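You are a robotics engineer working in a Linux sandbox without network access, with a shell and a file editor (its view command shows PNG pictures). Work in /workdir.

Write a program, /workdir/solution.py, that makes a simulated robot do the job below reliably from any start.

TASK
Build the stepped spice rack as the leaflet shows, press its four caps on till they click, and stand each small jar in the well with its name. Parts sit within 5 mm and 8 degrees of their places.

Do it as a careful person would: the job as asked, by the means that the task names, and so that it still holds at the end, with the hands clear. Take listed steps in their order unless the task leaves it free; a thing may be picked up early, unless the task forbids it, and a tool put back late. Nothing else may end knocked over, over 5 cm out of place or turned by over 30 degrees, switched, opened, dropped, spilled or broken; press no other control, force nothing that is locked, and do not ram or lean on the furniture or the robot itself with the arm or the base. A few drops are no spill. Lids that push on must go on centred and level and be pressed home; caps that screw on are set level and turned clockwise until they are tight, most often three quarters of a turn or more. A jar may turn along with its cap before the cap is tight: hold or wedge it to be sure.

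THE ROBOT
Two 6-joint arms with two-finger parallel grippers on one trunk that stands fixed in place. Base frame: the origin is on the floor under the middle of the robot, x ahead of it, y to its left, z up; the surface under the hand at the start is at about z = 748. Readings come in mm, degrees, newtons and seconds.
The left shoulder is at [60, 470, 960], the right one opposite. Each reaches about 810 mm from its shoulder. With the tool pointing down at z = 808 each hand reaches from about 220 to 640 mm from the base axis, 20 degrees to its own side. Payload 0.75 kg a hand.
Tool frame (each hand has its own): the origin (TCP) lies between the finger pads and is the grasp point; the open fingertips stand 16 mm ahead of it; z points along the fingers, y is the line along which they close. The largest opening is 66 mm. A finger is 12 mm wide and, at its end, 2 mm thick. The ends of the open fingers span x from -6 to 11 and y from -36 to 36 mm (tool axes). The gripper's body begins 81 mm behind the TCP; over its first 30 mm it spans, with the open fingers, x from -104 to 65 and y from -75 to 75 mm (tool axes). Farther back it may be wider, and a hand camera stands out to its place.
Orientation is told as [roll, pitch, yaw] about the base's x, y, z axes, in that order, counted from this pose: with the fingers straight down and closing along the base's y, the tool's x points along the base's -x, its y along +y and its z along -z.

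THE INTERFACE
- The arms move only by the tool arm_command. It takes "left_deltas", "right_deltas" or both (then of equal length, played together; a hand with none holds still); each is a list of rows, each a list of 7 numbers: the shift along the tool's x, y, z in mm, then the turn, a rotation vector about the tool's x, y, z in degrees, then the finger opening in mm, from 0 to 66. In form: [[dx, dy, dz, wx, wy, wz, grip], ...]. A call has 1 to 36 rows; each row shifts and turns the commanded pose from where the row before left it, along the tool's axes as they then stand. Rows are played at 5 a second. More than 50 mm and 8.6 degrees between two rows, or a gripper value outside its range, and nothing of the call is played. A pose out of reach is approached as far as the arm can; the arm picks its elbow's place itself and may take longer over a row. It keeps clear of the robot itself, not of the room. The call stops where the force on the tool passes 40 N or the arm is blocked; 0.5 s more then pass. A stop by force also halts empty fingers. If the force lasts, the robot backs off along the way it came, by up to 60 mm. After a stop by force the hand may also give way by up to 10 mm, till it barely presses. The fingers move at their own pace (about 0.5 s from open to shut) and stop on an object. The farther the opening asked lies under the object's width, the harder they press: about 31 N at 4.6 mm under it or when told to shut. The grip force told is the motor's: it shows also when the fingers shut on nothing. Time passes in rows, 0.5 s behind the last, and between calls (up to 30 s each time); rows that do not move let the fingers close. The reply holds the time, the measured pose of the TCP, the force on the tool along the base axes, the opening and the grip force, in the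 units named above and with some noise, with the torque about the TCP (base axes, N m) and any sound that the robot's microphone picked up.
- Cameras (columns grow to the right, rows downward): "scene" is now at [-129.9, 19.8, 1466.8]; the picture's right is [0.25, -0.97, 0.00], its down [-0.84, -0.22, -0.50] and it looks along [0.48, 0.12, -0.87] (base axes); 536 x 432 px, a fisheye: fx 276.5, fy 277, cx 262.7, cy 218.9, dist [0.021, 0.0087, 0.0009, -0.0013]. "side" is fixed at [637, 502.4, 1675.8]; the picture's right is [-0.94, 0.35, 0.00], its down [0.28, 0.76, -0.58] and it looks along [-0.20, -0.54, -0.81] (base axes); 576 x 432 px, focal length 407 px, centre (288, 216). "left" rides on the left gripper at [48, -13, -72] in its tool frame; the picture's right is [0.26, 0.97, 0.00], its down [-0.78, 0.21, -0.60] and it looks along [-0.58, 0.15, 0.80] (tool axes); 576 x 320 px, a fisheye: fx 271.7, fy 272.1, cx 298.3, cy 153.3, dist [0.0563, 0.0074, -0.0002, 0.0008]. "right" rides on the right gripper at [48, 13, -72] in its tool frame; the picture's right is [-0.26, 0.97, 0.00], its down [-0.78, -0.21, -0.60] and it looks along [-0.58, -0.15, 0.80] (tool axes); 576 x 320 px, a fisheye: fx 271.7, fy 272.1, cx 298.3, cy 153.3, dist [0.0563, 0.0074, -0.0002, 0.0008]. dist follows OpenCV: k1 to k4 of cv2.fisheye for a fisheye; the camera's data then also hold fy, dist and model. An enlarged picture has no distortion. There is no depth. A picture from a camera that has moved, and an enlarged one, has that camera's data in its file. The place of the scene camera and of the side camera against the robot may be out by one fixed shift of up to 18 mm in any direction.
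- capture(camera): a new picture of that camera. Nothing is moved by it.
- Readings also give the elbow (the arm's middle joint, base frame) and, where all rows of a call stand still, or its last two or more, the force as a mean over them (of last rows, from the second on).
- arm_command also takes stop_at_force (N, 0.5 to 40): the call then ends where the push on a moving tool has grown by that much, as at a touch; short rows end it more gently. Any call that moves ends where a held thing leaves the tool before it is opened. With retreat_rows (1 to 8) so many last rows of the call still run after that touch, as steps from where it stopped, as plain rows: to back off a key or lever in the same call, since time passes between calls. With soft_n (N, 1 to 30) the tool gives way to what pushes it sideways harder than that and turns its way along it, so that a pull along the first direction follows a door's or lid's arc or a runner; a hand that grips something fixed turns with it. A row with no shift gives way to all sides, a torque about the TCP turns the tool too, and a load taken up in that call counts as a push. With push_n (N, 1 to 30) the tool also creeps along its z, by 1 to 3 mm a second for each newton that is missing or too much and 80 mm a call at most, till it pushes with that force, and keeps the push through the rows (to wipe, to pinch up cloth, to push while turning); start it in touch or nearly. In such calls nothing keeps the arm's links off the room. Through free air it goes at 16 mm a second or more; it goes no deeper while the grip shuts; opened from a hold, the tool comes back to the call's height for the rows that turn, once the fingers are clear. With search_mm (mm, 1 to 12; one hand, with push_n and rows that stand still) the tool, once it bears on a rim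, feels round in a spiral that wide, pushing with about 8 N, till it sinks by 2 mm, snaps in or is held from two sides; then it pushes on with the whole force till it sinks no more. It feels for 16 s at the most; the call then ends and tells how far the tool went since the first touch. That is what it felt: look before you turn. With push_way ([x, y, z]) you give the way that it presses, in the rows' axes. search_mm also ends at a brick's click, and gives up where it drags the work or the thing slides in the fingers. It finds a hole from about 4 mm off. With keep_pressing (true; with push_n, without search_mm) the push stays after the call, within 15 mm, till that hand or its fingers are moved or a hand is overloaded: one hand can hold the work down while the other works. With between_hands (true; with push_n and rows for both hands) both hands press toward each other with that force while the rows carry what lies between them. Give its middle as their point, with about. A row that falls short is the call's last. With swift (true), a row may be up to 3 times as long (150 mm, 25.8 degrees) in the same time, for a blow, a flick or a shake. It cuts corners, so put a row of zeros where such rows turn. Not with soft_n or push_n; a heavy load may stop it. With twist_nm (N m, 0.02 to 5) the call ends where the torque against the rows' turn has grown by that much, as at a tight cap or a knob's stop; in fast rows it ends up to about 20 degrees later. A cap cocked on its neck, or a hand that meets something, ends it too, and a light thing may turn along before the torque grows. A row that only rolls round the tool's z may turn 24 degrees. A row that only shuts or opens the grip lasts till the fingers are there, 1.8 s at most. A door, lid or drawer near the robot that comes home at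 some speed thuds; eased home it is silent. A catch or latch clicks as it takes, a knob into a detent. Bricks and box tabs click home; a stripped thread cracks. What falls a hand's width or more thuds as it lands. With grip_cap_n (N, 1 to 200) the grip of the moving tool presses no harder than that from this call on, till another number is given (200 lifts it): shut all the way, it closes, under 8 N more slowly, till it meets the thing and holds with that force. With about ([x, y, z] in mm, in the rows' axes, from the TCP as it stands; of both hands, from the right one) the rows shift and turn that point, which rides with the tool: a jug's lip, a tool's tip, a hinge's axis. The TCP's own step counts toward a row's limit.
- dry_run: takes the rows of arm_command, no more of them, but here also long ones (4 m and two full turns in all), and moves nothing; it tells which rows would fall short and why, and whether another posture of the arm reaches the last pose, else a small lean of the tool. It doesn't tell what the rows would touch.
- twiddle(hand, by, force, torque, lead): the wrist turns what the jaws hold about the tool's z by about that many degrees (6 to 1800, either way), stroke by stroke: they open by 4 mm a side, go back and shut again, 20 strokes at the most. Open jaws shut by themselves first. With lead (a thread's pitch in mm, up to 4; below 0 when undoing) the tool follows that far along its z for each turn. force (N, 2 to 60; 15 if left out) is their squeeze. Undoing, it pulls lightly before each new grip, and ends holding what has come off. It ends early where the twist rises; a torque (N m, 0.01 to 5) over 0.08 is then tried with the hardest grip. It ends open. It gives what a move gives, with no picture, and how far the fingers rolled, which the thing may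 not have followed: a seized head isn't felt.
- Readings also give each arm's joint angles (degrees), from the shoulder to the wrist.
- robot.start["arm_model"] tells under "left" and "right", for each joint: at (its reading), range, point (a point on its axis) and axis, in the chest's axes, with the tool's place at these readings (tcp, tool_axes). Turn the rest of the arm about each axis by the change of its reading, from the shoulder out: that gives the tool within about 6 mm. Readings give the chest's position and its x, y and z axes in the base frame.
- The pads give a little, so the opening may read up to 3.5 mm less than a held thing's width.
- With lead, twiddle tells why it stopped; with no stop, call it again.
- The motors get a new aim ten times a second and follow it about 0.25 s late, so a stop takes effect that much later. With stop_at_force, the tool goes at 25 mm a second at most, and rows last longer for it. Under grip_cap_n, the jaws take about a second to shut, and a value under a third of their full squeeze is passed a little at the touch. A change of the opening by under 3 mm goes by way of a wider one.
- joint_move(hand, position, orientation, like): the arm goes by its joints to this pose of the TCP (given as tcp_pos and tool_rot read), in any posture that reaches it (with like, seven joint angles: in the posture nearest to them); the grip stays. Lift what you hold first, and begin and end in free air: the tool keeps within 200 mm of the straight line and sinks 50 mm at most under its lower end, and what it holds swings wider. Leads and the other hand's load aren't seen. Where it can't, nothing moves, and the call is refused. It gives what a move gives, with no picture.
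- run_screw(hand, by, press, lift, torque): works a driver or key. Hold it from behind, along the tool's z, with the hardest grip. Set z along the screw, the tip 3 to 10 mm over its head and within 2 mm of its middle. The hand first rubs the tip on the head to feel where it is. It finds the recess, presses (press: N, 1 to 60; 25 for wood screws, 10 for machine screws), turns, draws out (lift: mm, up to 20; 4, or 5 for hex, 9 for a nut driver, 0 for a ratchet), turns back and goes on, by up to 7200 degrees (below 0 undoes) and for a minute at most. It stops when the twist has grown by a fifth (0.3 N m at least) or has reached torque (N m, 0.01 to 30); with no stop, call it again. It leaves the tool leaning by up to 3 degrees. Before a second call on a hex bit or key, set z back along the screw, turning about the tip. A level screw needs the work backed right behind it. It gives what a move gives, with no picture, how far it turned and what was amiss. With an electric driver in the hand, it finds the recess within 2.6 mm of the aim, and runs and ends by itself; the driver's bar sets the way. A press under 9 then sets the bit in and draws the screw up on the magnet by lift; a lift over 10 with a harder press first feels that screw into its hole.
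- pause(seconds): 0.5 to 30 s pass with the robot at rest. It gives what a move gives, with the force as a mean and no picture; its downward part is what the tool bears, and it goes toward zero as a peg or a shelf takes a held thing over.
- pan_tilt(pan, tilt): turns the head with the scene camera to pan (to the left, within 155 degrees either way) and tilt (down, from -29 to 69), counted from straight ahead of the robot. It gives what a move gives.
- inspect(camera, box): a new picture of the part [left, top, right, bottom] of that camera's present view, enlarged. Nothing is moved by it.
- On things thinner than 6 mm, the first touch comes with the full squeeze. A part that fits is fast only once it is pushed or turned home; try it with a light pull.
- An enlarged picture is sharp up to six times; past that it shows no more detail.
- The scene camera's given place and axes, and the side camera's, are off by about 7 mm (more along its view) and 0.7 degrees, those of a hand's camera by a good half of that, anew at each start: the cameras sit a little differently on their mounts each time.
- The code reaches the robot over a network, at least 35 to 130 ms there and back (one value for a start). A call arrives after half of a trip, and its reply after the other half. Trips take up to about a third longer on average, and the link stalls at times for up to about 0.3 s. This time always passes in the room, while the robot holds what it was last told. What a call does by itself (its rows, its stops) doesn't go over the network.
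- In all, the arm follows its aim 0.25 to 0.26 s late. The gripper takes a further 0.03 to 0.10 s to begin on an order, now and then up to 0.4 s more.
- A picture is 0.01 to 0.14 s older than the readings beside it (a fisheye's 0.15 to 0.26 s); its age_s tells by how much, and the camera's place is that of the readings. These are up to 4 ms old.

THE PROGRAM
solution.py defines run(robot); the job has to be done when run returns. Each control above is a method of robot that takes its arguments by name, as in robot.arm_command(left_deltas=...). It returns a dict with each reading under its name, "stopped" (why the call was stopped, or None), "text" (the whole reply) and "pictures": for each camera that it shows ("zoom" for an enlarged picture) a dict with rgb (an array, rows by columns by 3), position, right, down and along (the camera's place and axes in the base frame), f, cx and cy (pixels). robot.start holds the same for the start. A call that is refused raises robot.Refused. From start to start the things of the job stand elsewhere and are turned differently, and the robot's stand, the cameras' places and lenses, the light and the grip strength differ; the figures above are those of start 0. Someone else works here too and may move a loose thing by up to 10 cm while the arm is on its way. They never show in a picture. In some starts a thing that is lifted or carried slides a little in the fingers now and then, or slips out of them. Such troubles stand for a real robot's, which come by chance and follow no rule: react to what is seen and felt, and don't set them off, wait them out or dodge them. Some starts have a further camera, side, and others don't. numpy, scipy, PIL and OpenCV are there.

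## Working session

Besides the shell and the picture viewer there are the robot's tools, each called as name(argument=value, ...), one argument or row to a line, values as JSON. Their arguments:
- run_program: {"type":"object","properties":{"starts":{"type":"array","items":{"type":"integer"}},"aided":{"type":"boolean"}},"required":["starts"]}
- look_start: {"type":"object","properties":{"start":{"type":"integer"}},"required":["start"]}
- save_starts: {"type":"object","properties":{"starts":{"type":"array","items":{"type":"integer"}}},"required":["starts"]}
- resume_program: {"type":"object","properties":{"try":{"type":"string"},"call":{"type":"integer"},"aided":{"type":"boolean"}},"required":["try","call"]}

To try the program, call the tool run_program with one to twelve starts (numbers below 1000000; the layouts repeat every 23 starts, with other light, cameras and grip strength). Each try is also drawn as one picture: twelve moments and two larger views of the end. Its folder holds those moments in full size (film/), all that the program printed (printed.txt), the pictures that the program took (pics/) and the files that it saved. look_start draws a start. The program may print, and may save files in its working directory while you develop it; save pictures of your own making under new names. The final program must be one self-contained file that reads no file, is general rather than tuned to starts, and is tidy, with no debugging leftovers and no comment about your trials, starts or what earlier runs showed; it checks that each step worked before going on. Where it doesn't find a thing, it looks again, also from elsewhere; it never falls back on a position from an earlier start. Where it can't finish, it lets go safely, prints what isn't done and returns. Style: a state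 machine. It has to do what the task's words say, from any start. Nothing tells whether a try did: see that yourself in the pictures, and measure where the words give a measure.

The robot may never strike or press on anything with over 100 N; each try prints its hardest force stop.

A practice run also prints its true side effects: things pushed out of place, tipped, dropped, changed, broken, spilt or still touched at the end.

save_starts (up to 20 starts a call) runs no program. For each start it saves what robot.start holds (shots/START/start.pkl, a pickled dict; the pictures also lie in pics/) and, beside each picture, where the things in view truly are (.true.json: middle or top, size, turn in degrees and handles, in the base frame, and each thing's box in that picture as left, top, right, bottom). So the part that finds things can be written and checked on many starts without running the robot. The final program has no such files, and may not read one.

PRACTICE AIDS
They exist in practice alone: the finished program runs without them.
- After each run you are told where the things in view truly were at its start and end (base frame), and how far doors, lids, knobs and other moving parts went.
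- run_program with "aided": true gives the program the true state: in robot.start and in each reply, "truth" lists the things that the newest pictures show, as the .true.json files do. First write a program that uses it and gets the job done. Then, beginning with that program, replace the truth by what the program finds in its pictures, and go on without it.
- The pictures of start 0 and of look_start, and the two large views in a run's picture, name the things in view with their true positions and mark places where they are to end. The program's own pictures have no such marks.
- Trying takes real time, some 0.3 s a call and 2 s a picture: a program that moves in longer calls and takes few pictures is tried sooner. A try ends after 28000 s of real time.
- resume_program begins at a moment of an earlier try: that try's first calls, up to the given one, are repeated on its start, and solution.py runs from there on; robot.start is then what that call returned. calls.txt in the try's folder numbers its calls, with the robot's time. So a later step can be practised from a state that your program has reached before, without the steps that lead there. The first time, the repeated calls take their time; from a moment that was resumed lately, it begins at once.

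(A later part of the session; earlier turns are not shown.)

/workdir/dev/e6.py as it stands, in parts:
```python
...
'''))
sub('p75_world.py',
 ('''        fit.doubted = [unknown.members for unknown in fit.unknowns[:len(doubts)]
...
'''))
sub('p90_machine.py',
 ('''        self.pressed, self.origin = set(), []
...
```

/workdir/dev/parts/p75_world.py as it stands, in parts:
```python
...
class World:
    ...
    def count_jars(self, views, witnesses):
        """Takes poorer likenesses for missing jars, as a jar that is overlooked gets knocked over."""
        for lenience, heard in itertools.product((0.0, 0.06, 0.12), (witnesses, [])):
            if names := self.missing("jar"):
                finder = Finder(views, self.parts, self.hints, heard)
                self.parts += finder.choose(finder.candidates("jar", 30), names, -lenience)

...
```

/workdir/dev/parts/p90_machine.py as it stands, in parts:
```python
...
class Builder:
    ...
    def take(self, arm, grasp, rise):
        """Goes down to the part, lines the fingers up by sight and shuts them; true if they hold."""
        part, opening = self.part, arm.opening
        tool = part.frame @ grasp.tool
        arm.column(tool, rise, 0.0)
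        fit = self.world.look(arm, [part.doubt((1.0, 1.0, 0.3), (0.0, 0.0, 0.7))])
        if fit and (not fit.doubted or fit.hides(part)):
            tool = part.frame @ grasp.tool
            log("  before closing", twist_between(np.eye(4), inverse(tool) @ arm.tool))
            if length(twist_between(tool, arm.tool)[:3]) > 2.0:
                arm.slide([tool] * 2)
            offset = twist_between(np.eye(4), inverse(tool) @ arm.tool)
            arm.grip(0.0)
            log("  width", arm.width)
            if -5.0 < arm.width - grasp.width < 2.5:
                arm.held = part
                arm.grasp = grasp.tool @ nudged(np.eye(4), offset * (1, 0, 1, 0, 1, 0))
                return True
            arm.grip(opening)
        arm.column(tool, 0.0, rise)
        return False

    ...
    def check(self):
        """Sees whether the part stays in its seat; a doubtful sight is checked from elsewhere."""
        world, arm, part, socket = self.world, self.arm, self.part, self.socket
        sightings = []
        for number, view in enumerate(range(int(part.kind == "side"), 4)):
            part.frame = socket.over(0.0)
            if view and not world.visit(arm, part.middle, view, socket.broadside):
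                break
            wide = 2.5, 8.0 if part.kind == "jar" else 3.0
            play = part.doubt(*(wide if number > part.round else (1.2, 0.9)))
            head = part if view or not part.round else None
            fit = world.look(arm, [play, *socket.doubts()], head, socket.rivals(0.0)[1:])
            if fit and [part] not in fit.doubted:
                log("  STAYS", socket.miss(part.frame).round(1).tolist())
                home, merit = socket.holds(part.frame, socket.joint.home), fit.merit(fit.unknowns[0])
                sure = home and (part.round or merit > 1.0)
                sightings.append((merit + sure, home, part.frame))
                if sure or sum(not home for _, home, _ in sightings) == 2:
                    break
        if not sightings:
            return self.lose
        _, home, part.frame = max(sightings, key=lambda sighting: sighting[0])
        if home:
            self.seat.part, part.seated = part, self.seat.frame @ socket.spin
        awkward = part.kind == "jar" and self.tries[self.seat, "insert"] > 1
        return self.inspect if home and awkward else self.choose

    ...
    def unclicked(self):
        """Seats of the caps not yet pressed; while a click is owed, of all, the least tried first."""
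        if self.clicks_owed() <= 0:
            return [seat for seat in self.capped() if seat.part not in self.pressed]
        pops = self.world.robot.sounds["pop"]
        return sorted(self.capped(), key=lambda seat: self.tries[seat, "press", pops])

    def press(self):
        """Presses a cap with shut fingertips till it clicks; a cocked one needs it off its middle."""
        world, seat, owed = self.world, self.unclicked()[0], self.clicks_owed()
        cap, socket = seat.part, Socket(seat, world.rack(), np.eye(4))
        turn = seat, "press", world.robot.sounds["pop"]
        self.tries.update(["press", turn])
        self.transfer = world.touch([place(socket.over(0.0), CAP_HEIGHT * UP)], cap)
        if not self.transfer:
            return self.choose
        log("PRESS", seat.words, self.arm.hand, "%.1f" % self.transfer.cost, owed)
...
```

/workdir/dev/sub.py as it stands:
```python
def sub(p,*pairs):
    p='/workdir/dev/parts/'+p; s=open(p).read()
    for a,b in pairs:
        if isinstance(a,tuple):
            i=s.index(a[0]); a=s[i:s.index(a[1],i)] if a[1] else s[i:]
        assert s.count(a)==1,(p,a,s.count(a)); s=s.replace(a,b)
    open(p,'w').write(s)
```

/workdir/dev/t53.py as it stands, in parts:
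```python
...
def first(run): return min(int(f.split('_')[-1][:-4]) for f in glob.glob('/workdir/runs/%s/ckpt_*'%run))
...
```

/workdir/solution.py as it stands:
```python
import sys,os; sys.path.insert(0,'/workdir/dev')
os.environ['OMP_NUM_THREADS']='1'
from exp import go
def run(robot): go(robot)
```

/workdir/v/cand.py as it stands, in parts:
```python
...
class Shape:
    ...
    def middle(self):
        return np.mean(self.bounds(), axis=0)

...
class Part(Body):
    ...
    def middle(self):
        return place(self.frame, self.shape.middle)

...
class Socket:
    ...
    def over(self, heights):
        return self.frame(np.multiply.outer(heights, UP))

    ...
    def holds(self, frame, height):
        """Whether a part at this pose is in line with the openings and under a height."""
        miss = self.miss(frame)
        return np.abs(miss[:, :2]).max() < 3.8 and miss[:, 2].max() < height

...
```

```bash
cd /workdir/dev; python - <<'EOF'
from sub import sub
sub('p75_world.py',('"""Takes poorer likenesses for missing jars, as a jar that is overlooked gets knocked over."""','"""Takes poorer likenesses for missing jars, as an overlooked jar gets knocked over."""'))
sub('p90_machine.py',
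 ('"""Goes down to the part, lines the fingers up by sight and shuts them; true if they hold."""','"""Goes down to the part, lines the fingers up by sight and shuts them; true if held."""'),
 ('"""Seats of the caps not yet pressed; while a click is owed, of all, the least tried first."""','"""Seats of the caps not yet pressed; while a click is owed, of all, least tried first."""'),
 ('"""Presses a cap with shut fingertips till it clicks; a cocked one needs it off its middle."""','"""Presses a cap with shut fingertips till it clicks; a cocked one, off its middle."""'),
 ('''                home, merit = socket.holds(part.frame, socket.joint.home), fit.merit(fit.unknowns[0])
''','''                home = socket.holds(part.frame, socket.joint.home)
                merit = fit.merit(fit.unknowns[0])
'''))
EOF
python build.py; cd ..; python -m pyflakes solution.py 2>&1 | head; python -c "import solution"; cp solution.py v/solution_051.py; rm -rf dev/parts_051; cp -r dev/parts dev/parts_051
```

```text
/workdir/solution.py 3303 lines; long: []
python3.13: No module named pyflakes
```

run_program(
  starts=[148,149,150,151,152,153,154,155,156,157,158,159],
)

```text
start 148: the program ran to its end; ended at 975 s after 522 calls; force stops 0; side effects: none; picture: runs/051_start148/film.png
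truly, at the start (base frame, mm): spice rack plinth middle [543.0, -62.0, 770.0], turned -90.0 degrees; stepped side middle [378.0, 29.0, 822.0], turned 180.0 degrees; stepped side middle [377.0, -151.0, 822.0], turned 180.0 degrees; small salt jar middle [368.0, -388.0, 795.0], turned -179.0 degrees; small paprika jar middle [498.0, -265.0, 795.0], turned 106.0 degrees; small dill jar middle [320.0, -478.0, 795.0], turned -116.0 degrees; small turmeric jar middle [502.0, -350.0, 795.0], turned -167.0 degrees; small pepper jar middle [322.0, -67.0, 795.0], turned -101.0 degrees; light jar shelf middle [484.0, 209.0, 767.0], turned 0.0 degrees; small cinnamon jar middle [471.0, -430.0, 795.0], turned -145.0 degrees; small poppy jar middle [673.0, -337.0, 783.0], turned -93.0 degrees; small curry jar middle [403.0, -295.0, 795.0], turned 105.0 degrees; small sumac jar middle [550.0, -435.0, 795.0], turned -155.0 degrees; small rose jar middle [545.0, -561.0, 768.0], turned 176.0 degrees; dark jar shelf middle [548.0, 365.0, 767.0], turned 22.0 degrees; notched rail middle [484.0, 142.0, 770.0], turned 0.0 degrees
truly, at the end (base frame, mm): spice rack plinth middle [542.0, -62.0, 770.0], turned -91.0 degrees; stepped side middle [545.0, 83.0, 830.0], turned -91.0 degrees; stepped side middle [541.0, -207.0, 830.0], turned -91.0 degrees; small salt jar middle [504.0, 42.0, 840.0], turned 141.0 degrees; small paprika jar middle [502.0, -9.0, 840.0], turned 95.0 degrees; small dill jar middle [502.0, -60.0, 840.0], turned 163.0 degrees; small turmeric jar middle [500.0, -113.0, 840.0], turned 102.0 degrees; small pepper jar middle [498.0, -162.0, 840.0], turned -102.0 degrees; light jar shelf middle [501.0, -61.0, 805.0], turned -91.0 degrees; small cinnamon jar middle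 [567.0, 39.0, 888.0], turned -106.0 degrees; small poppy jar middle [566.0, -10.0, 888.0], turned -64.0 degrees; small curry jar middle [565.0, -61.0, 888.0], turned 95.0 degrees; small sumac jar middle [563.0, -112.0, 888.0], turned -95.0 degrees; small rose jar middle [564.0, -163.0, 888.0], turned -21.0 degrees; dark jar shelf middle [565.0, -62.0, 853.0], turned -91.0 degrees; notched rail middle [607.0, -64.0, 883.0], turned -91.0 degrees
The rack is built and filled.

start 149: the program ran to its end; ended at 1036 s after 539 calls; force stops 0; side effects: none; picture: runs/051_start149/film.png
truly, at the start (base frame, mm): spice rack plinth middle [544.0, 89.0, 770.0], turned -90.0 degrees; stepped side middle [380.0, 180.0, 822.0], turned 180.0 degrees; stepped side middle [379.0, 0.0, 822.0], turned 180.0 degrees; small salt jar middle [362.0, -248.0, 795.0], turned 109.0 degrees; small paprika jar middle [377.0, -389.0, 783.0], turned -8.0 degrees; small dill jar middle [345.0, -146.0, 795.0], turned -155.0 degrees; small turmeric jar middle [696.0, -167.0, 783.0], turned -135.0 degrees; small pepper jar middle [620.0, -150.0, 795.0], turned 50.0 degrees; light jar shelf middle [450.0, 377.0, 767.0], turned -170.0 degrees; small cinnamon jar middle [408.0, -172.0, 795.0], turned 173.0 degrees; small poppy jar middle [494.0, -388.0, 783.0], turned 4.0 degrees; small curry jar middle [511.0, -289.0, 795.0], turned 163.0 degrees; small sumac jar middle [675.0, -316.0, 783.0], turned 45.0 degrees; small rose jar middle [595.0, -306.0, 795.0], turned -8.0 degrees; dark jar shelf middle [447.0, 536.0, 763.0], turned -177.0 degrees; notched rail middle [486.0, 293.0, 770.0], turned 0.0 degrees
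truly, at the end (base frame, mm): spice rack plinth middle [545.0, 89.0, 770.0], turned -90.0 degrees; stepped side middle [546.0, 234.0, 830.0], turned -90.0 degrees; stepped side middle [545.0, -56.0, 830.0], turned -90.0 degrees; small salt jar middle [502.0, 192.0, 840.0], turned -142.0 degrees; small paprika jar middle [502.0, 140.0, 840.0], turned 100.0 degrees; small dill jar middle [504.0, 88.0, 840.0], turned -135.0 degrees; small turmeric jar middle [503.0, 39.0, 840.0], turned -95.0 degrees; small pepper jar middle [504.0, -12.0, 840.0], turned 40.0 degrees; light jar shelf middle [503.0, 89.0, 805.0], turned -90.0 degrees; small cinnamon jar middle [566.0, 190.0, 888.0], turned 122.0 degrees; small poppy jar middle [566.0, 141.0, 888.0], turned 14.0 degrees; small curry jar middle [566.0, 90.0, 888.0], turned -158.0 degrees; small sumac jar middle [566.0, 39.0, 888.0], turned 55.0 degrees; small rose jar middle [566.0, -12.0, 888.0], turned -28.0 degrees; dark jar shelf middle [566.0, 89.0, 853.0], turned -90.0 degrees; notched rail middle [609.0, 89.0, 883.0], turned -90.0 degrees
The rack is built and filled.

start 150: the program ran to its end; ended at 1684 s after 842 calls; force stops 0; side effects: none; picture: runs/051_start150/film.png
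truly, at the start (base frame, mm): spice rack plinth middle [618.0, 96.0, 770.0], turned 96.0 degrees; stepped side middle [435.0, 180.0, 822.0], turned -180.0 degrees; stepped side middle [435.0, 0.0, 822.0], turned -180.0 degrees; small salt jar middle [360.0, -379.0, 783.0], turned 97.0 degrees; small paprika jar middle [421.0, -378.0, 783.0], turned 14.0 degrees; small dill jar middle [399.0, -224.0, 795.0], turned 131.0 degrees; small turmeric jar middle [486.0, -303.0, 795.0], turned -82.0 degrees; small pepper jar middle [474.0, -195.0, 795.0], turned 28.0 degrees; light jar shelf middle [540.0, 360.0, 767.0], turned 0.0 degrees; small cinnamon jar middle [695.0, -370.0, 783.0], turned 81.0 degrees; small poppy jar middle [602.0, -271.0, 795.0], turned -18.0 degrees; small curry jar middle [686.0, -306.0, 795.0], turned -78.0 degrees; small sumac jar middle [581.0, -372.0, 783.0], turned 118.0 degrees; small rose jar middle [387.0, -310.0, 795.0], turned -29.0 degrees; dark jar shelf middle [540.0, 450.0, 767.0], turned 0.0 degrees; notched rail middle [540.0, 293.0, 770.0], turned 0.0 degrees
truly, at the end (base frame, mm): spice rack plinth middle [584.0, 107.0, 770.0], turned 91.0 degrees; stepped side middle [581.0, 252.0, 830.0], turned 91.0 degrees; stepped side middle [586.0, -38.0, 830.0], turned 91.0 degrees; small salt jar middle [560.0, 207.0, 888.0], turned 172.0 degrees; small paprika jar middle [624.0, 58.0, 840.0], turned 35.0 degrees; small dill jar middle [623.0, 110.0, 840.0], turned 34.0 degrees; small turmeric jar middle [624.0, 161.0, 840.0], turned 74.0 degrees; small pepper jar middle [622.0, 209.0, 840.0], turned -129.0 degrees; light jar shelf middle [625.0, 108.0, 805.0], turned 91.0 degrees; small cinnamon jar middle [563.0, 3.0,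 888.0], turned -9.0 degrees; small poppy jar middle [563.0, 55.0, 888.0], turned -144.0 degrees; small curry jar middle [561.0, 105.0, 888.0], turned 144.0 degrees; small sumac jar middle [560.0, 156.0, 888.0], turned -55.0 degrees; small rose jar middle [625.0, 5.0, 840.0], turned -37.0 degrees; dark jar shelf middle [562.0, 106.0, 853.0], turned 91.0 degrees; notched rail middle [519.0, 106.0, 883.0], turned 91.0 degrees
The rack is built and filled.

start 151: the program ran to its end; ended at 899 s after 479 calls; force stops 0; side effects: none; picture: runs/051_start151/film.png
truly, at the start (base frame, mm): spice rack plinth middle [500.0, -10.0, 770.0], turned -90.0 degrees; stepped side middle [335.0, 80.0, 822.0], turned -180.0 degrees; stepped side middle [335.0, -100.0, 822.0], turned -180.0 degrees; small salt jar middle [504.0, -212.0, 795.0], turned -145.0 degrees; small paprika jar middle [507.0, -320.0, 795.0], turned 149.0 degrees; small dill jar middle [515.0, -503.0, 768.0], turned 1.0 degrees; small turmeric jar middle [398.0, -333.0, 795.0], turned 129.0 degrees; small pepper jar middle [354.0, -258.0, 795.0], turned -10.0 degrees; light jar shelf middle [440.0, 260.0, 767.0], turned 0.0 degrees; small cinnamon jar middle [520.0, -388.0, 795.0], turned 57.0 degrees; small poppy jar middle [585.0, -502.0, 768.0], turned -2.0 degrees; small curry jar middle [421.0, -414.0, 795.0], turned -173.0 degrees; small sumac jar middle [667.0, -342.0, 783.0], turned -36.0 degrees; small rose jar middle [665.0, -266.0, 783.0], turned -86.0 degrees; dark jar shelf middle [440.0, 350.0, 767.0], turned 0.0 degrees; notched rail middle [440.0, 193.0, 770.0], turned 0.0 degrees
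truly, at the end (base frame, mm): spice rack plinth middle [501.0, -10.0, 770.0], turned -90.0 degrees; stepped side middle [500.0, 136.0, 830.0], turned -90.0 degrees; stepped side middle [502.0, -154.0, 830.0], turned -90.0 degrees; small salt jar middle [460.0, 92.0, 840.0], turned -92.0 degrees; small paprika jar middle [460.0, 42.0, 840.0], turned 138.0 degrees; small dill jar middle [461.0, -10.0, 840.0], turned 91.0 degrees; small turmeric jar middle [461.0, -59.0, 840.0], turned 119.0 degrees; small pepper jar middle [462.0, -111.0, 840.0], turned -10.0 degrees; light jar shelf middle [460.0, -9.0, 805.0], turned -90.0 degrees; small cinnamon jar middle [524.0, 93.0, 888.0], turned -13.0 degrees; small poppy jar middle [524.0, 43.0, 888.0], turned 30.0 degrees; small curry jar middle [524.0, -11.0, 888.0], turned -173.0 degrees; small sumac jar middle [524.0, -60.0, 888.0], turned 14.0 degrees; small rose jar middle [521.0, -113.0, 888.0], turned -96.0 degrees; dark jar shelf middle [522.0, -9.0, 853.0], turned -90.0 degrees; notched rail middle [564.0, -9.0, 883.0], turned -90.0 degrees
The rack is built and filled.

start 152: the program ran to its end; ended at 1288 s after 697 calls; force stops 0; side effects: none; picture: runs/051_start152/film.png
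truly, at the start (base frame, mm): spice rack plinth middle [591.0, 95.0, 770.0], turned -90.0 degrees; stepped side middle [426.0, 184.0, 822.0], turned -180.0 degrees; stepped side middle [427.0, 4.0, 822.0], turned -180.0 degrees; small salt jar middle [727.0, -296.0, 783.0], turned 106.0 degrees; small paprika jar middle [401.0, -321.0, 795.0], turned -135.0 degrees; small dill jar middle [499.0, -382.0, 783.0], turned -5.0 degrees; small turmeric jar middle [544.0, -113.0, 795.0], turned 131.0 degrees; small pepper jar middle [541.0, -192.0, 795.0], turned 100.0 degrees; light jar shelf middle [530.0, 364.0, 767.0], turned 0.0 degrees; small cinnamon jar middle [635.0, -123.0, 795.0], turned 117.0 degrees; small poppy jar middle [584.0, -269.0, 795.0], turned 139.0 degrees; small curry jar middle [511.0, -272.0, 795.0], turned -52.0 degrees; small sumac jar middle [586.0, -392.0, 783.0], turned 128.0 degrees; small rose jar middle [761.0, -189.0, 783.0], turned 91.0 degrees; dark jar shelf middle [607.0, 518.0, 767.0], turned 155.0 degrees; notched rail middle [530.0, 297.0, 770.0], turned 0.0 degrees
truly, at the end (base frame, mm): spice rack plinth middle [552.0, 95.0, 770.0], turned -89.0 degrees; stepped side middle [549.0, 240.0, 830.0], turned -89.0 degrees; stepped side middle [554.0, -50.0, 830.0], turned -89.0 degrees; small salt jar middle [507.0, 195.0, 840.0], turned 45.0 degrees; small paprika jar middle [509.0, 145.0, 840.0], turned 104.0 degrees; small dill jar middle [509.0, 94.0, 840.0], turned -106.0 degrees; small turmeric jar middle [512.0, 44.0, 840.0], turned -170.0 degrees; small pepper jar middle [513.0, -6.0, 840.0], turned 121.0 degrees; light jar shelf middle [510.0, 95.0, 805.0], turned -89.0 degrees; small cinnamon jar middle [571.0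, 197.0, 888.0], turned 82.0 degrees; small poppy jar middle [571.0, 146.0, 888.0], turned 76.0 degrees; small curry jar middle [571.0, 97.0, 888.0], turned 28.0 degrees; small sumac jar middle [573.0, 45.0, 888.0], turned -112.0 degrees; small rose jar middle [576.0, -6.0, 888.0], turned 72.0 degrees; dark jar shelf middle [572.0, 96.0, 853.0], turned -89.0 degrees; notched rail middle [615.0, 97.0, 883.0], turned -89.0 degrees
Backing off: stopped in row 4 (left hand): the held thing left the tool; the commanded pose is now the measured one
The rack is built and filled.

start 153: the program ran to its end; ended at 1244 s after 656 calls; force stops 0; side effects: none; picture: runs/051_start153/film.png
truly, at the start (base frame, mm): spice rack plinth middle [490.0, 99.0, 770.0], turned 85.0 degrees; stepped side middle [335.0, 180.0, 822.0], turned 180.0 degrees; stepped side middle [335.0, 0.0, 822.0], turned 180.0 degrees; small salt jar middle [641.0, -318.0, 783.0], turned 11.0 degrees; small paprika jar middle [566.0, -362.0, 783.0], turned 136.0 degrees; small dill jar middle [353.0, -126.0, 795.0], turned 2.0 degrees; small turmeric jar middle [672.0, -178.0, 768.0], turned 92.0 degrees; small pepper jar middle [494.0, -297.0, 795.0], turned 101.0 degrees; light jar shelf middle [440.0, 360.0, 767.0], turned 0.0 degrees; small cinnamon jar middle [542.0, -200.0, 795.0], turned 37.0 degrees; small poppy jar middle [490.0, -125.0, 795.0], turned -105.0 degrees; small curry jar middle [395.0, -296.0, 795.0], turned 32.0 degrees; small sumac jar middle [570.0, -278.0, 795.0], turned -81.0 degrees; small rose jar middle [333.0, -373.0, 783.0], turned -179.0 degrees; dark jar shelf middle [511.0, 452.0, 767.0], turned 177.0 degrees; notched rail middle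 [440.0, 293.0, 770.0], turned 0.0 degrees
truly, at the end (base frame, mm): spice rack plinth middle [468.0, 98.0, 770.0], turned 85.0 degrees; stepped side middle [482.0, 243.0, 830.0], turned 85.0 degrees; stepped side middle [455.0, -46.0, 830.0], turned 85.0 degrees; small salt jar middle [502.0, -6.0, 840.0], turned 56.0 degrees; small paprika jar middle [506.0, 44.0, 840.0], turned -178.0 degrees; small dill jar middle [512.0, 94.0, 840.0], turned -62.0 degrees; small turmeric jar middle [515.0, 146.0, 840.0], turned -34.0 degrees; small pepper jar middle [519.0, 194.0, 840.0], turned -3.0 degrees; light jar shelf middle [511.0, 94.0, 805.0], turned 85.0 degrees; small cinnamon jar middle [439.0, -1.0, 888.0], turned 82.0 degrees; small poppy jar middle [445.0, 50.0, 888.0], turned -127.0 degrees; small curry jar middle [447.0, 100.0, 888.0], turned -3.0 degrees; small sumac jar middle [452.0, 151.0, 888.0], turned -86.0 degrees; small rose jar middle [458.0, 200.0, 888.0], turned -64.0 degrees; dark jar shelf middle [448.0, 100.0, 853.0], turned 85.0 degrees; notched rail middle [406.0, 104.0, 883.0], turned -95.0 degrees
The rack is built and filled.

start 154: the program ran to its end; ended at 1205 s after 619 calls; force stops 0; side effects: none; picture: runs/051_start154/film.png
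truly, at the start (base frame, mm): spice rack plinth middle [600.0, 40.0, 770.0], turned -90.0 degrees; stepped side middle [435.0, 130.0, 822.0], turned -180.0 degrees; stepped side middle [435.0, -50.0, 822.0], turned -180.0 degrees; small salt jar middle [476.0, -185.0, 795.0], turned 118.0 degrees; small paprika jar middle [606.0, -427.0, 783.0], turned 134.0 degrees; small dill jar middle [516.0, -312.0, 795.0], turned -76.0 degrees; small turmeric jar middle [644.0, -228.0, 795.0], turned 1.0 degrees; small pepper jar middle [584.0, -314.0, 795.0], turned -84.0 degrees; light jar shelf middle [540.0, 310.0, 767.0], turned 0.0 degrees; small cinnamon jar middle [745.0, -235.0, 783.0], turned -35.0 degrees; small poppy jar middle [372.0, -438.0, 783.0], turned -121.0 degrees; small curry jar middle [509.0, -373.0, 795.0], turned 96.0 degrees; small sumac jar middle [701.0, -386.0, 795.0], turned -20.0 degrees; small rose jar middle [536.0, -435.0, 783.0], turned -151.0 degrees; dark jar shelf middle [540.0, 400.0, 767.0], turned 0.0 degrees; notched rail middle [540.0, 243.0, 770.0], turned 0.0 degrees
truly, at the end (base frame, mm): spice rack plinth middle [572.0, 43.0, 770.0], turned -81.0 degrees; stepped side middle [549.0, 186.0, 830.0], turned -81.0 degrees; stepped side middle [596.0, -101.0, 830.0], turned -81.0 degrees; small salt jar middle [515.0, 137.0, 840.0], turned -121.0 degrees; small paprika jar middle [522.0, 88.0, 840.0], turned -98.0 degrees; small dill jar middle [531.0, 36.0, 840.0], turned -77.0 degrees; small turmeric jar middle [538.0, -15.0, 840.0], turned 70.0 degrees; small pepper jar middle [548.0, -63.0, 840.0], turned -75.0 degrees; light jar shelf middle [531.0, 36.0, 805.0], turned -81.0 degrees; small cinnamon jar middle [576.0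, 146.0, 888.0], turned -118.0 degrees; small poppy jar middle [586.0, 95.0, 888.0], turned -82.0 degrees; small curry jar middle [592.0, 44.0, 888.0], turned -164.0 degrees; small sumac jar middle [603.0, -4.0, 888.0], turned -51.0 degrees; small rose jar middle [611.0, -55.0, 888.0], turned -152.0 degrees; dark jar shelf middle [593.0, 46.0, 853.0], turned -80.0 degrees; notched rail middle [635.0, 53.0, 883.0], turned -81.0 degrees
The rack is built and filled.

start 155: the program ran to its end; ended at 874 s after 466 calls; force stops 0; side effects: none; picture: runs/051_start155/film.png
truly, at the start (base frame, mm): spice rack plinth middle [505.0, -2.0, 770.0], turned -91.0 degrees; stepped side middle [341.0, 91.0, 822.0], turned 179.0 degrees; stepped side middle [338.0, -89.0, 822.0], turned 179.0 degrees; small salt jar middle [319.0, -333.0, 795.0], turned 86.0 degrees; small paprika jar middle [599.0, -231.0, 795.0], turned 178.0 degrees; small dill jar middle [416.0, -488.0, 783.0], turned 138.0 degrees; small turmeric jar middle [513.0, -483.0, 783.0], turned 78.0 degrees; small pepper jar middle [305.0, -497.0, 783.0], turned -37.0 degrees; light jar shelf middle [449.0, 269.0, 767.0], turned -1.0 degrees; small cinnamon jar middle [650.0, -477.0, 768.0], turned 44.0 degrees; small poppy jar middle [408.0, -210.0, 795.0], turned -82.0 degrees; small curry jar middle [287.0, -250.0, 795.0], turned -105.0 degrees; small sumac jar middle [606.0, -334.0, 795.0], turned -114.0 degrees; small rose jar middle [536.0, -324.0, 795.0], turned 164.0 degrees; dark jar shelf middle [453.0, 425.0, 767.0], turned -160.0 degrees; notched rail middle [448.0, 202.0, 770.0], turned -1.0 degrees
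truly, at the end (base frame, mm): spice rack plinth middle [505.0, -1.0, 770.0], turned -91.0 degrees; stepped side middle [506.0, 144.0, 830.0], turned -91.0 degrees; stepped side middle [504.0, -146.0, 830.0], turned -91.0 degrees; small salt jar middle [466.0, 102.0, 840.0], turned 36.0 degrees; small paprika jar middle [465.0, 52.0, 840.0], turned -152.0 degrees; small dill jar middle [465.0, 1.0, 840.0], turned 148.0 degrees; small turmeric jar middle [464.0, -49.0, 840.0], turned 97.0 degrees; small pepper jar middle [461.0, -101.0, 840.0], turned 103.0 degrees; light jar shelf middle [464.0, 0.0, 805.0], turned -91.0 degrees; small cinnamon jar middle [527.0, 103.0, 888.0], turned 98.0 degrees; small poppy jar middle [528.0, 50.0, 888.0], turned -122.0 degrees; small curry jar middle [528.0, 1.0, 888.0], turned -155.0 degrees; small sumac jar middle [527.0, -50.0, 888.0], turned -85.0 degrees; small rose jar middle [527.0, -102.0, 888.0], turned 164.0 degrees; dark jar shelf middle [527.0, 0.0, 853.0], turned -90.0 degrees; notched rail middle [568.0, -1.0, 883.0], turned -90.0 degrees
The rack is built and filled.

start 156: the program ran to its end; ended at 1026 s after 530 calls; force stops 0; side effects: none; picture: runs/051_start156/film.png
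truly, at the start (base frame, mm): spice rack plinth middle [500.0, 90.0, 770.0], turned -90.0 degrees; stepped side middle [335.0, 180.0, 822.0], turned -180.0 degrees; stepped side middle [335.0, 0.0, 822.0], turned -180.0 degrees; small salt jar middle [552.0, -277.0, 795.0], turned -138.0 degrees; small paprika jar middle [429.0, -388.0, 783.0], turned -170.0 degrees; small dill jar middle [501.0, -212.0, 795.0], turned 164.0 degrees; small turmeric jar middle [285.0, -56.0, 795.0], turned -132.0 degrees; small pepper jar middle [368.0, -321.0, 795.0], turned -9.0 degrees; light jar shelf middle [440.0, 360.0, 767.0], turned 0.0 degrees; small cinnamon jar middle [518.0, -114.0, 795.0], turned -39.0 degrees; small poppy jar middle [655.0, -264.0, 783.0], turned -163.0 degrees; small curry jar middle [291.0, 36.0, 795.0], turned 19.0 degrees; small sumac jar middle [359.0, -262.0, 795.0], turned 103.0 degrees; small rose jar middle [288.0, -179.0, 795.0], turned -121.0 degrees; dark jar shelf middle [438.0, 526.0, 766.0], turned 143.0 degrees; notched rail middle [440.0, 293.0, 770.0], turned 0.0 degrees
truly, at the end (base frame, mm): spice rack plinth middle [500.0, 90.0, 770.0], turned -90.0 degrees; stepped side middle [500.0, 235.0, 830.0], turned -90.0 degrees; stepped side middle [501.0, -55.0, 830.0], turned -90.0 degrees; small salt jar middle [458.0, 194.0, 840.0], turned -2.0 degrees; small paprika jar middle [459.0, 140.0, 840.0], turned -131.0 degrees; small dill jar middle [459.0, 92.0, 840.0], turned 164.0 degrees; small turmeric jar middle [459.0, 40.0, 840.0], turned -62.0 degrees; small pepper jar middle [458.0, -12.0, 840.0], turned -69.0 degrees; light jar shelf middle [458.0, 90.0, 805.0], turned -90.0 degrees; small cinnamon jar middle [523.0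, 193.0, 888.0], turned -163.0 degrees; small poppy jar middle [523.0, 142.0, 888.0], turned 158.0 degrees; small curry jar middle [523.0, 90.0, 888.0], turned -41.0 degrees; small sumac jar middle [524.0, 39.0, 888.0], turned 72.0 degrees; small rose jar middle [523.0, -10.0, 888.0], turned -82.0 degrees; dark jar shelf middle [522.0, 90.0, 853.0], turned -90.0 degrees; notched rail middle [564.0, 91.0, 883.0], turned -90.0 degrees
Backing off: stopped in row 7 (left hand): the held thing left the tool; the commanded pose is now the measured one
The rack is built and filled.

start 157: the program ran to its end; ended at 1157 s after 616 calls; force stops 0; side effects: none; picture: runs/051_start157/film.png
truly, at the start (base frame, mm): spice rack plinth middle [606.0, 76.0, 770.0], turned -92.0 degrees; stepped side middle [443.0, 171.0, 822.0], turned 178.0 degrees; stepped side middle [438.0, -9.0, 822.0], turned 178.0 degrees; small salt jar middle [462.0, -410.0, 768.0], turned -2.0 degrees; small paprika jar middle [595.0, -422.0, 783.0], turned 116.0 degrees; small dill jar middle [557.0, -148.0, 795.0], turned 115.0 degrees; small turmeric jar middle [533.0, -417.0, 783.0], turned 178.0 degrees; small pepper jar middle [451.0, -286.0, 795.0], turned -142.0 degrees; light jar shelf middle [553.0, 348.0, 767.0], turned -2.0 degrees; small cinnamon jar middle [393.0, -206.0, 795.0], turned -12.0 degrees; small poppy jar middle [671.0, -381.0, 783.0], turned 146.0 degrees; small curry jar middle [533.0, -224.0, 795.0], turned 128.0 degrees; small sumac jar middle [687.0, -235.0, 795.0], turned 2.0 degrees; small rose jar middle [372.0, -137.0, 795.0], turned -9.0 degrees; dark jar shelf middle [581.0, 502.0, 767.0], turned -171.0 degrees; notched rail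 middle [552.0, 281.0, 770.0], turned -2.0 degrees
truly, at the end (base frame, mm): spice rack plinth middle [575.0, 79.0, 770.0], turned -82.0 degrees; stepped side middle [555.0, 222.0, 830.0], turned -82.0 degrees; stepped side middle [595.0, -65.0, 830.0], turned -82.0 degrees; small salt jar middle [520.0, 174.0, 840.0], turned 26.0 degrees; small paprika jar middle [525.0, 125.0, 840.0], turned 113.0 degrees; small dill jar middle [535.0, 72.0, 840.0], turned 102.0 degrees; small turmeric jar middle [542.0, 25.0, 840.0], turned -167.0 degrees; small pepper jar middle [549.0, -26.0, 840.0], turned -175.0 degrees; light jar shelf middle [534.0, 73.0, 805.0], turned -82.0 degrees; small cinnamon jar middle [583.0, 182.0, 888.0], turned -25.0 degrees; small poppy jar middle [590.0, 133.0, 888.0], turned 134.0 degrees; small curry jar middle [596.0, 82.0, 888.0], turned 145.0 degrees; small sumac jar middle [604.0, 30.0, 888.0], turned -71.0 degrees; small rose jar middle [610.0, -19.0, 888.0], turned 18.0 degrees; dark jar shelf middle [596.0, 82.0, 853.0], turned -82.0 degrees; notched rail middle [638.0, 88.0, 883.0], turned -82.0 degrees
The rack is built and filled.

start 158: the program ran to its end; ended at 1007 s after 508 calls; force stops 0; side effects: none; picture: runs/051_start158/film.png
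truly, at the start (base frame, mm): spice rack plinth middle [500.0, -10.0, 770.0], turned -90.0 degrees; stepped side middle [335.0, 80.0, 822.0], turned -180.0 degrees; stepped side middle [335.0, -100.0, 822.0], turned -180.0 degrees; small salt jar middle [289.0, -82.0, 795.0], turned -104.0 degrees; small paprika jar middle [500.0, -306.0, 795.0], turned -84.0 degrees; small dill jar middle [275.0, -227.0, 795.0], turned -68.0 degrees; small turmeric jar middle [424.0, -234.0, 795.0], turned 46.0 degrees; small pepper jar middle [332.0, -315.0, 795.0], turned -10.0 degrees; light jar shelf middle [546.0, 274.0, 767.0], turned 178.0 degrees; small cinnamon jar middle [650.0, -376.0, 783.0], turned 56.0 degrees; small poppy jar middle [668.0, -300.0, 783.0], turned 104.0 degrees; small curry jar middle [472.0, -382.0, 795.0], turned -17.0 degrees; small sumac jar middle [279.0, -480.0, 783.0], turned -136.0 degrees; small rose jar middle [551.0, -437.0, 795.0], turned 177.0 degrees; dark jar shelf middle [412.0, 410.0, 767.0], turned 178.0 degrees; notched rail middle [424.0, 195.0, 770.0], turned -178.0 degrees
truly, at the end (base frame, mm): spice rack plinth middle [500.0, -10.0, 770.0], turned -90.0 degrees; stepped side middle [500.0, 136.0, 830.0], turned -90.0 degrees; stepped side middle [500.0, -154.0, 830.0], turned -90.0 degrees; small salt jar middle [459.0, 91.0, 840.0], turned -54.0 degrees; small paprika jar middle [458.0, 43.0, 840.0], turned -92.0 degrees; small dill jar middle [460.0, -8.0, 840.0], turned -127.0 degrees; small turmeric jar middle [459.0, -59.0, 840.0], turned 107.0 degrees; small pepper jar middle [460.0, -112.0, 840.0], turned -10.0 degrees; light jar shelf middle [458.0, -9.0, 805.0], turned -90.0 degrees; small cinnamon jar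 middle [522.0, 92.0, 888.0], turned -23.0 degrees; small poppy jar middle [520.0, 43.0, 888.0], turned 126.0 degrees; small curry jar middle [523.0, -7.0, 888.0], turned -6.0 degrees; small sumac jar middle [523.0, -58.0, 888.0], turned 165.0 degrees; small rose jar middle [522.0, -110.0, 888.0], turned 178.0 degrees; dark jar shelf middle [522.0, -9.0, 853.0], turned -90.0 degrees; notched rail middle [563.0, -9.0, 883.0], turned 90.0 degrees
The rack is built and filled.

start 159: the program ran to its end; ended at 1030 s after 524 calls; force stops 0; side effects: none; picture: runs/051_start159/film.png
truly, at the start (base frame, mm): spice rack plinth middle [552.0, 37.0, 770.0], turned -90.0 degrees; stepped side middle [387.0, 128.0, 822.0], turned 180.0 degrees; stepped side middle [386.0, -52.0, 822.0], turned 180.0 degrees; small salt jar middle [346.0, -209.0, 795.0], turned 176.0 degrees; small paprika jar middle [421.0, -248.0, 795.0], turned -94.0 degrees; small dill jar middle [315.0, -416.0, 783.0], turned 95.0 degrees; small turmeric jar middle [580.0, -199.0, 795.0], turned 144.0 degrees; small pepper jar middle [510.0, -204.0, 795.0], turned -168.0 degrees; light jar shelf middle [493.0, 308.0, 767.0], turned 0.0 degrees; small cinnamon jar middle [501.0, -454.0, 768.0], turned 180.0 degrees; small poppy jar middle [549.0, -290.0, 795.0], turned 177.0 degrees; small curry jar middle [410.0, -446.0, 768.0], turned 179.0 degrees; small sumac jar middle [598.0, -371.0, 795.0], turned 50.0 degrees; small rose jar middle [651.0, -238.0, 795.0], turned 128.0 degrees; dark jar shelf middle [540.0, 483.0, 766.0], turned -136.0 degrees; notched rail middle [493.0, 241.0, 770.0], turned 0.0 degrees
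truly, at the end (base frame, mm): spice rack plinth middle [514.0, 36.0, 770.0], turned -91.0 degrees; stepped side middle [516.0, 182.0, 830.0], turned -91.0 degrees; stepped side middle [511.0, -108.0, 830.0], turned -91.0 degrees; small salt jar middle [474.0, 139.0, 840.0], turned 155.0 degrees; small paprika jar middle [475.0, 90.0, 840.0], turned -109.0 degrees; small dill jar middle [474.0, 39.0, 840.0], turned 24.0 degrees; small turmeric jar middle [472.0, -13.0, 840.0], turned -167.0 degrees; small pepper jar middle [471.0, -64.0, 840.0], turned -169.0 degrees; light jar shelf middle [472.0, 38.0, 805.0], turned -91.0 degrees; small cinnamon jar middle [536.0, 137.0, 888.0], turned -108.0 degrees; small poppy jar middle [535.0, 87.0, 888.0], turned -30.0 degrees; small curry jar middle [536.0, 38.0, 888.0], turned -58.0 degrees; small sumac jar middle [536.0, -13.0, 888.0], turned 33.0 degrees; small rose jar middle [535.0, -65.0, 888.0], turned 127.0 degrees; dark jar shelf middle [535.0, 36.0, 853.0], turned -91.0 degrees; notched rail middle [577.0, 36.0, 883.0], turned -91.0 degrees
The rack is built and filled.
```

```bash
cd /workdir; ls; cmp solution.py v/solution_051.py && echo same; ls runs | tail -15; ls runs/051_start150 runs/051_start150/pics | head -60; cat runs/051_start150/printed.txt
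```

```text
data
dev
pics
runs
shots
solution.py
start0
v
same
050_start145
050_start146
050_start147
051_start148
051_start149
051_start150
051_start151
051_start152
051_start153
051_start154
051_start155
051_start156
051_start157
051_start158
051_start159
runs/051_start150:
calls.txt
film
film.png
pics
printed.txt
solution.py

runs/051_start150/pics:
000_left.json
000_left.png
000_right.json
000_right.png
000_scene.json
000_scene.png
000_side.json
000_side.png
005_scene.json
005_scene.png
006_zoom.json
006_zoom.png
007_zoom.json
007_zoom.png
008_zoom.json
008_zoom.png
009_zoom.json
009_zoom.png
010_zoom.json
010_zoom.png
011_zoom.json
011_zoom.png
012_zoom.json
012_zoom.png
013_zoom.json
013_zoom.png
014_zoom.json
014_zoom.png
015_zoom.json
015_zoom.png
018_left.json
018_left.png
021_left.json
021_left.png
024_left.json
024_left.png
027_left.json
027_left.png
029_left.json
029_left.png
032_left.json
032_left.png
034_left.json
034_left.png
039_right.json
039_right.png
042_right.json
042_right.png
044_right.json
044_right.png
048_right.json
The rack is built and filled.
```

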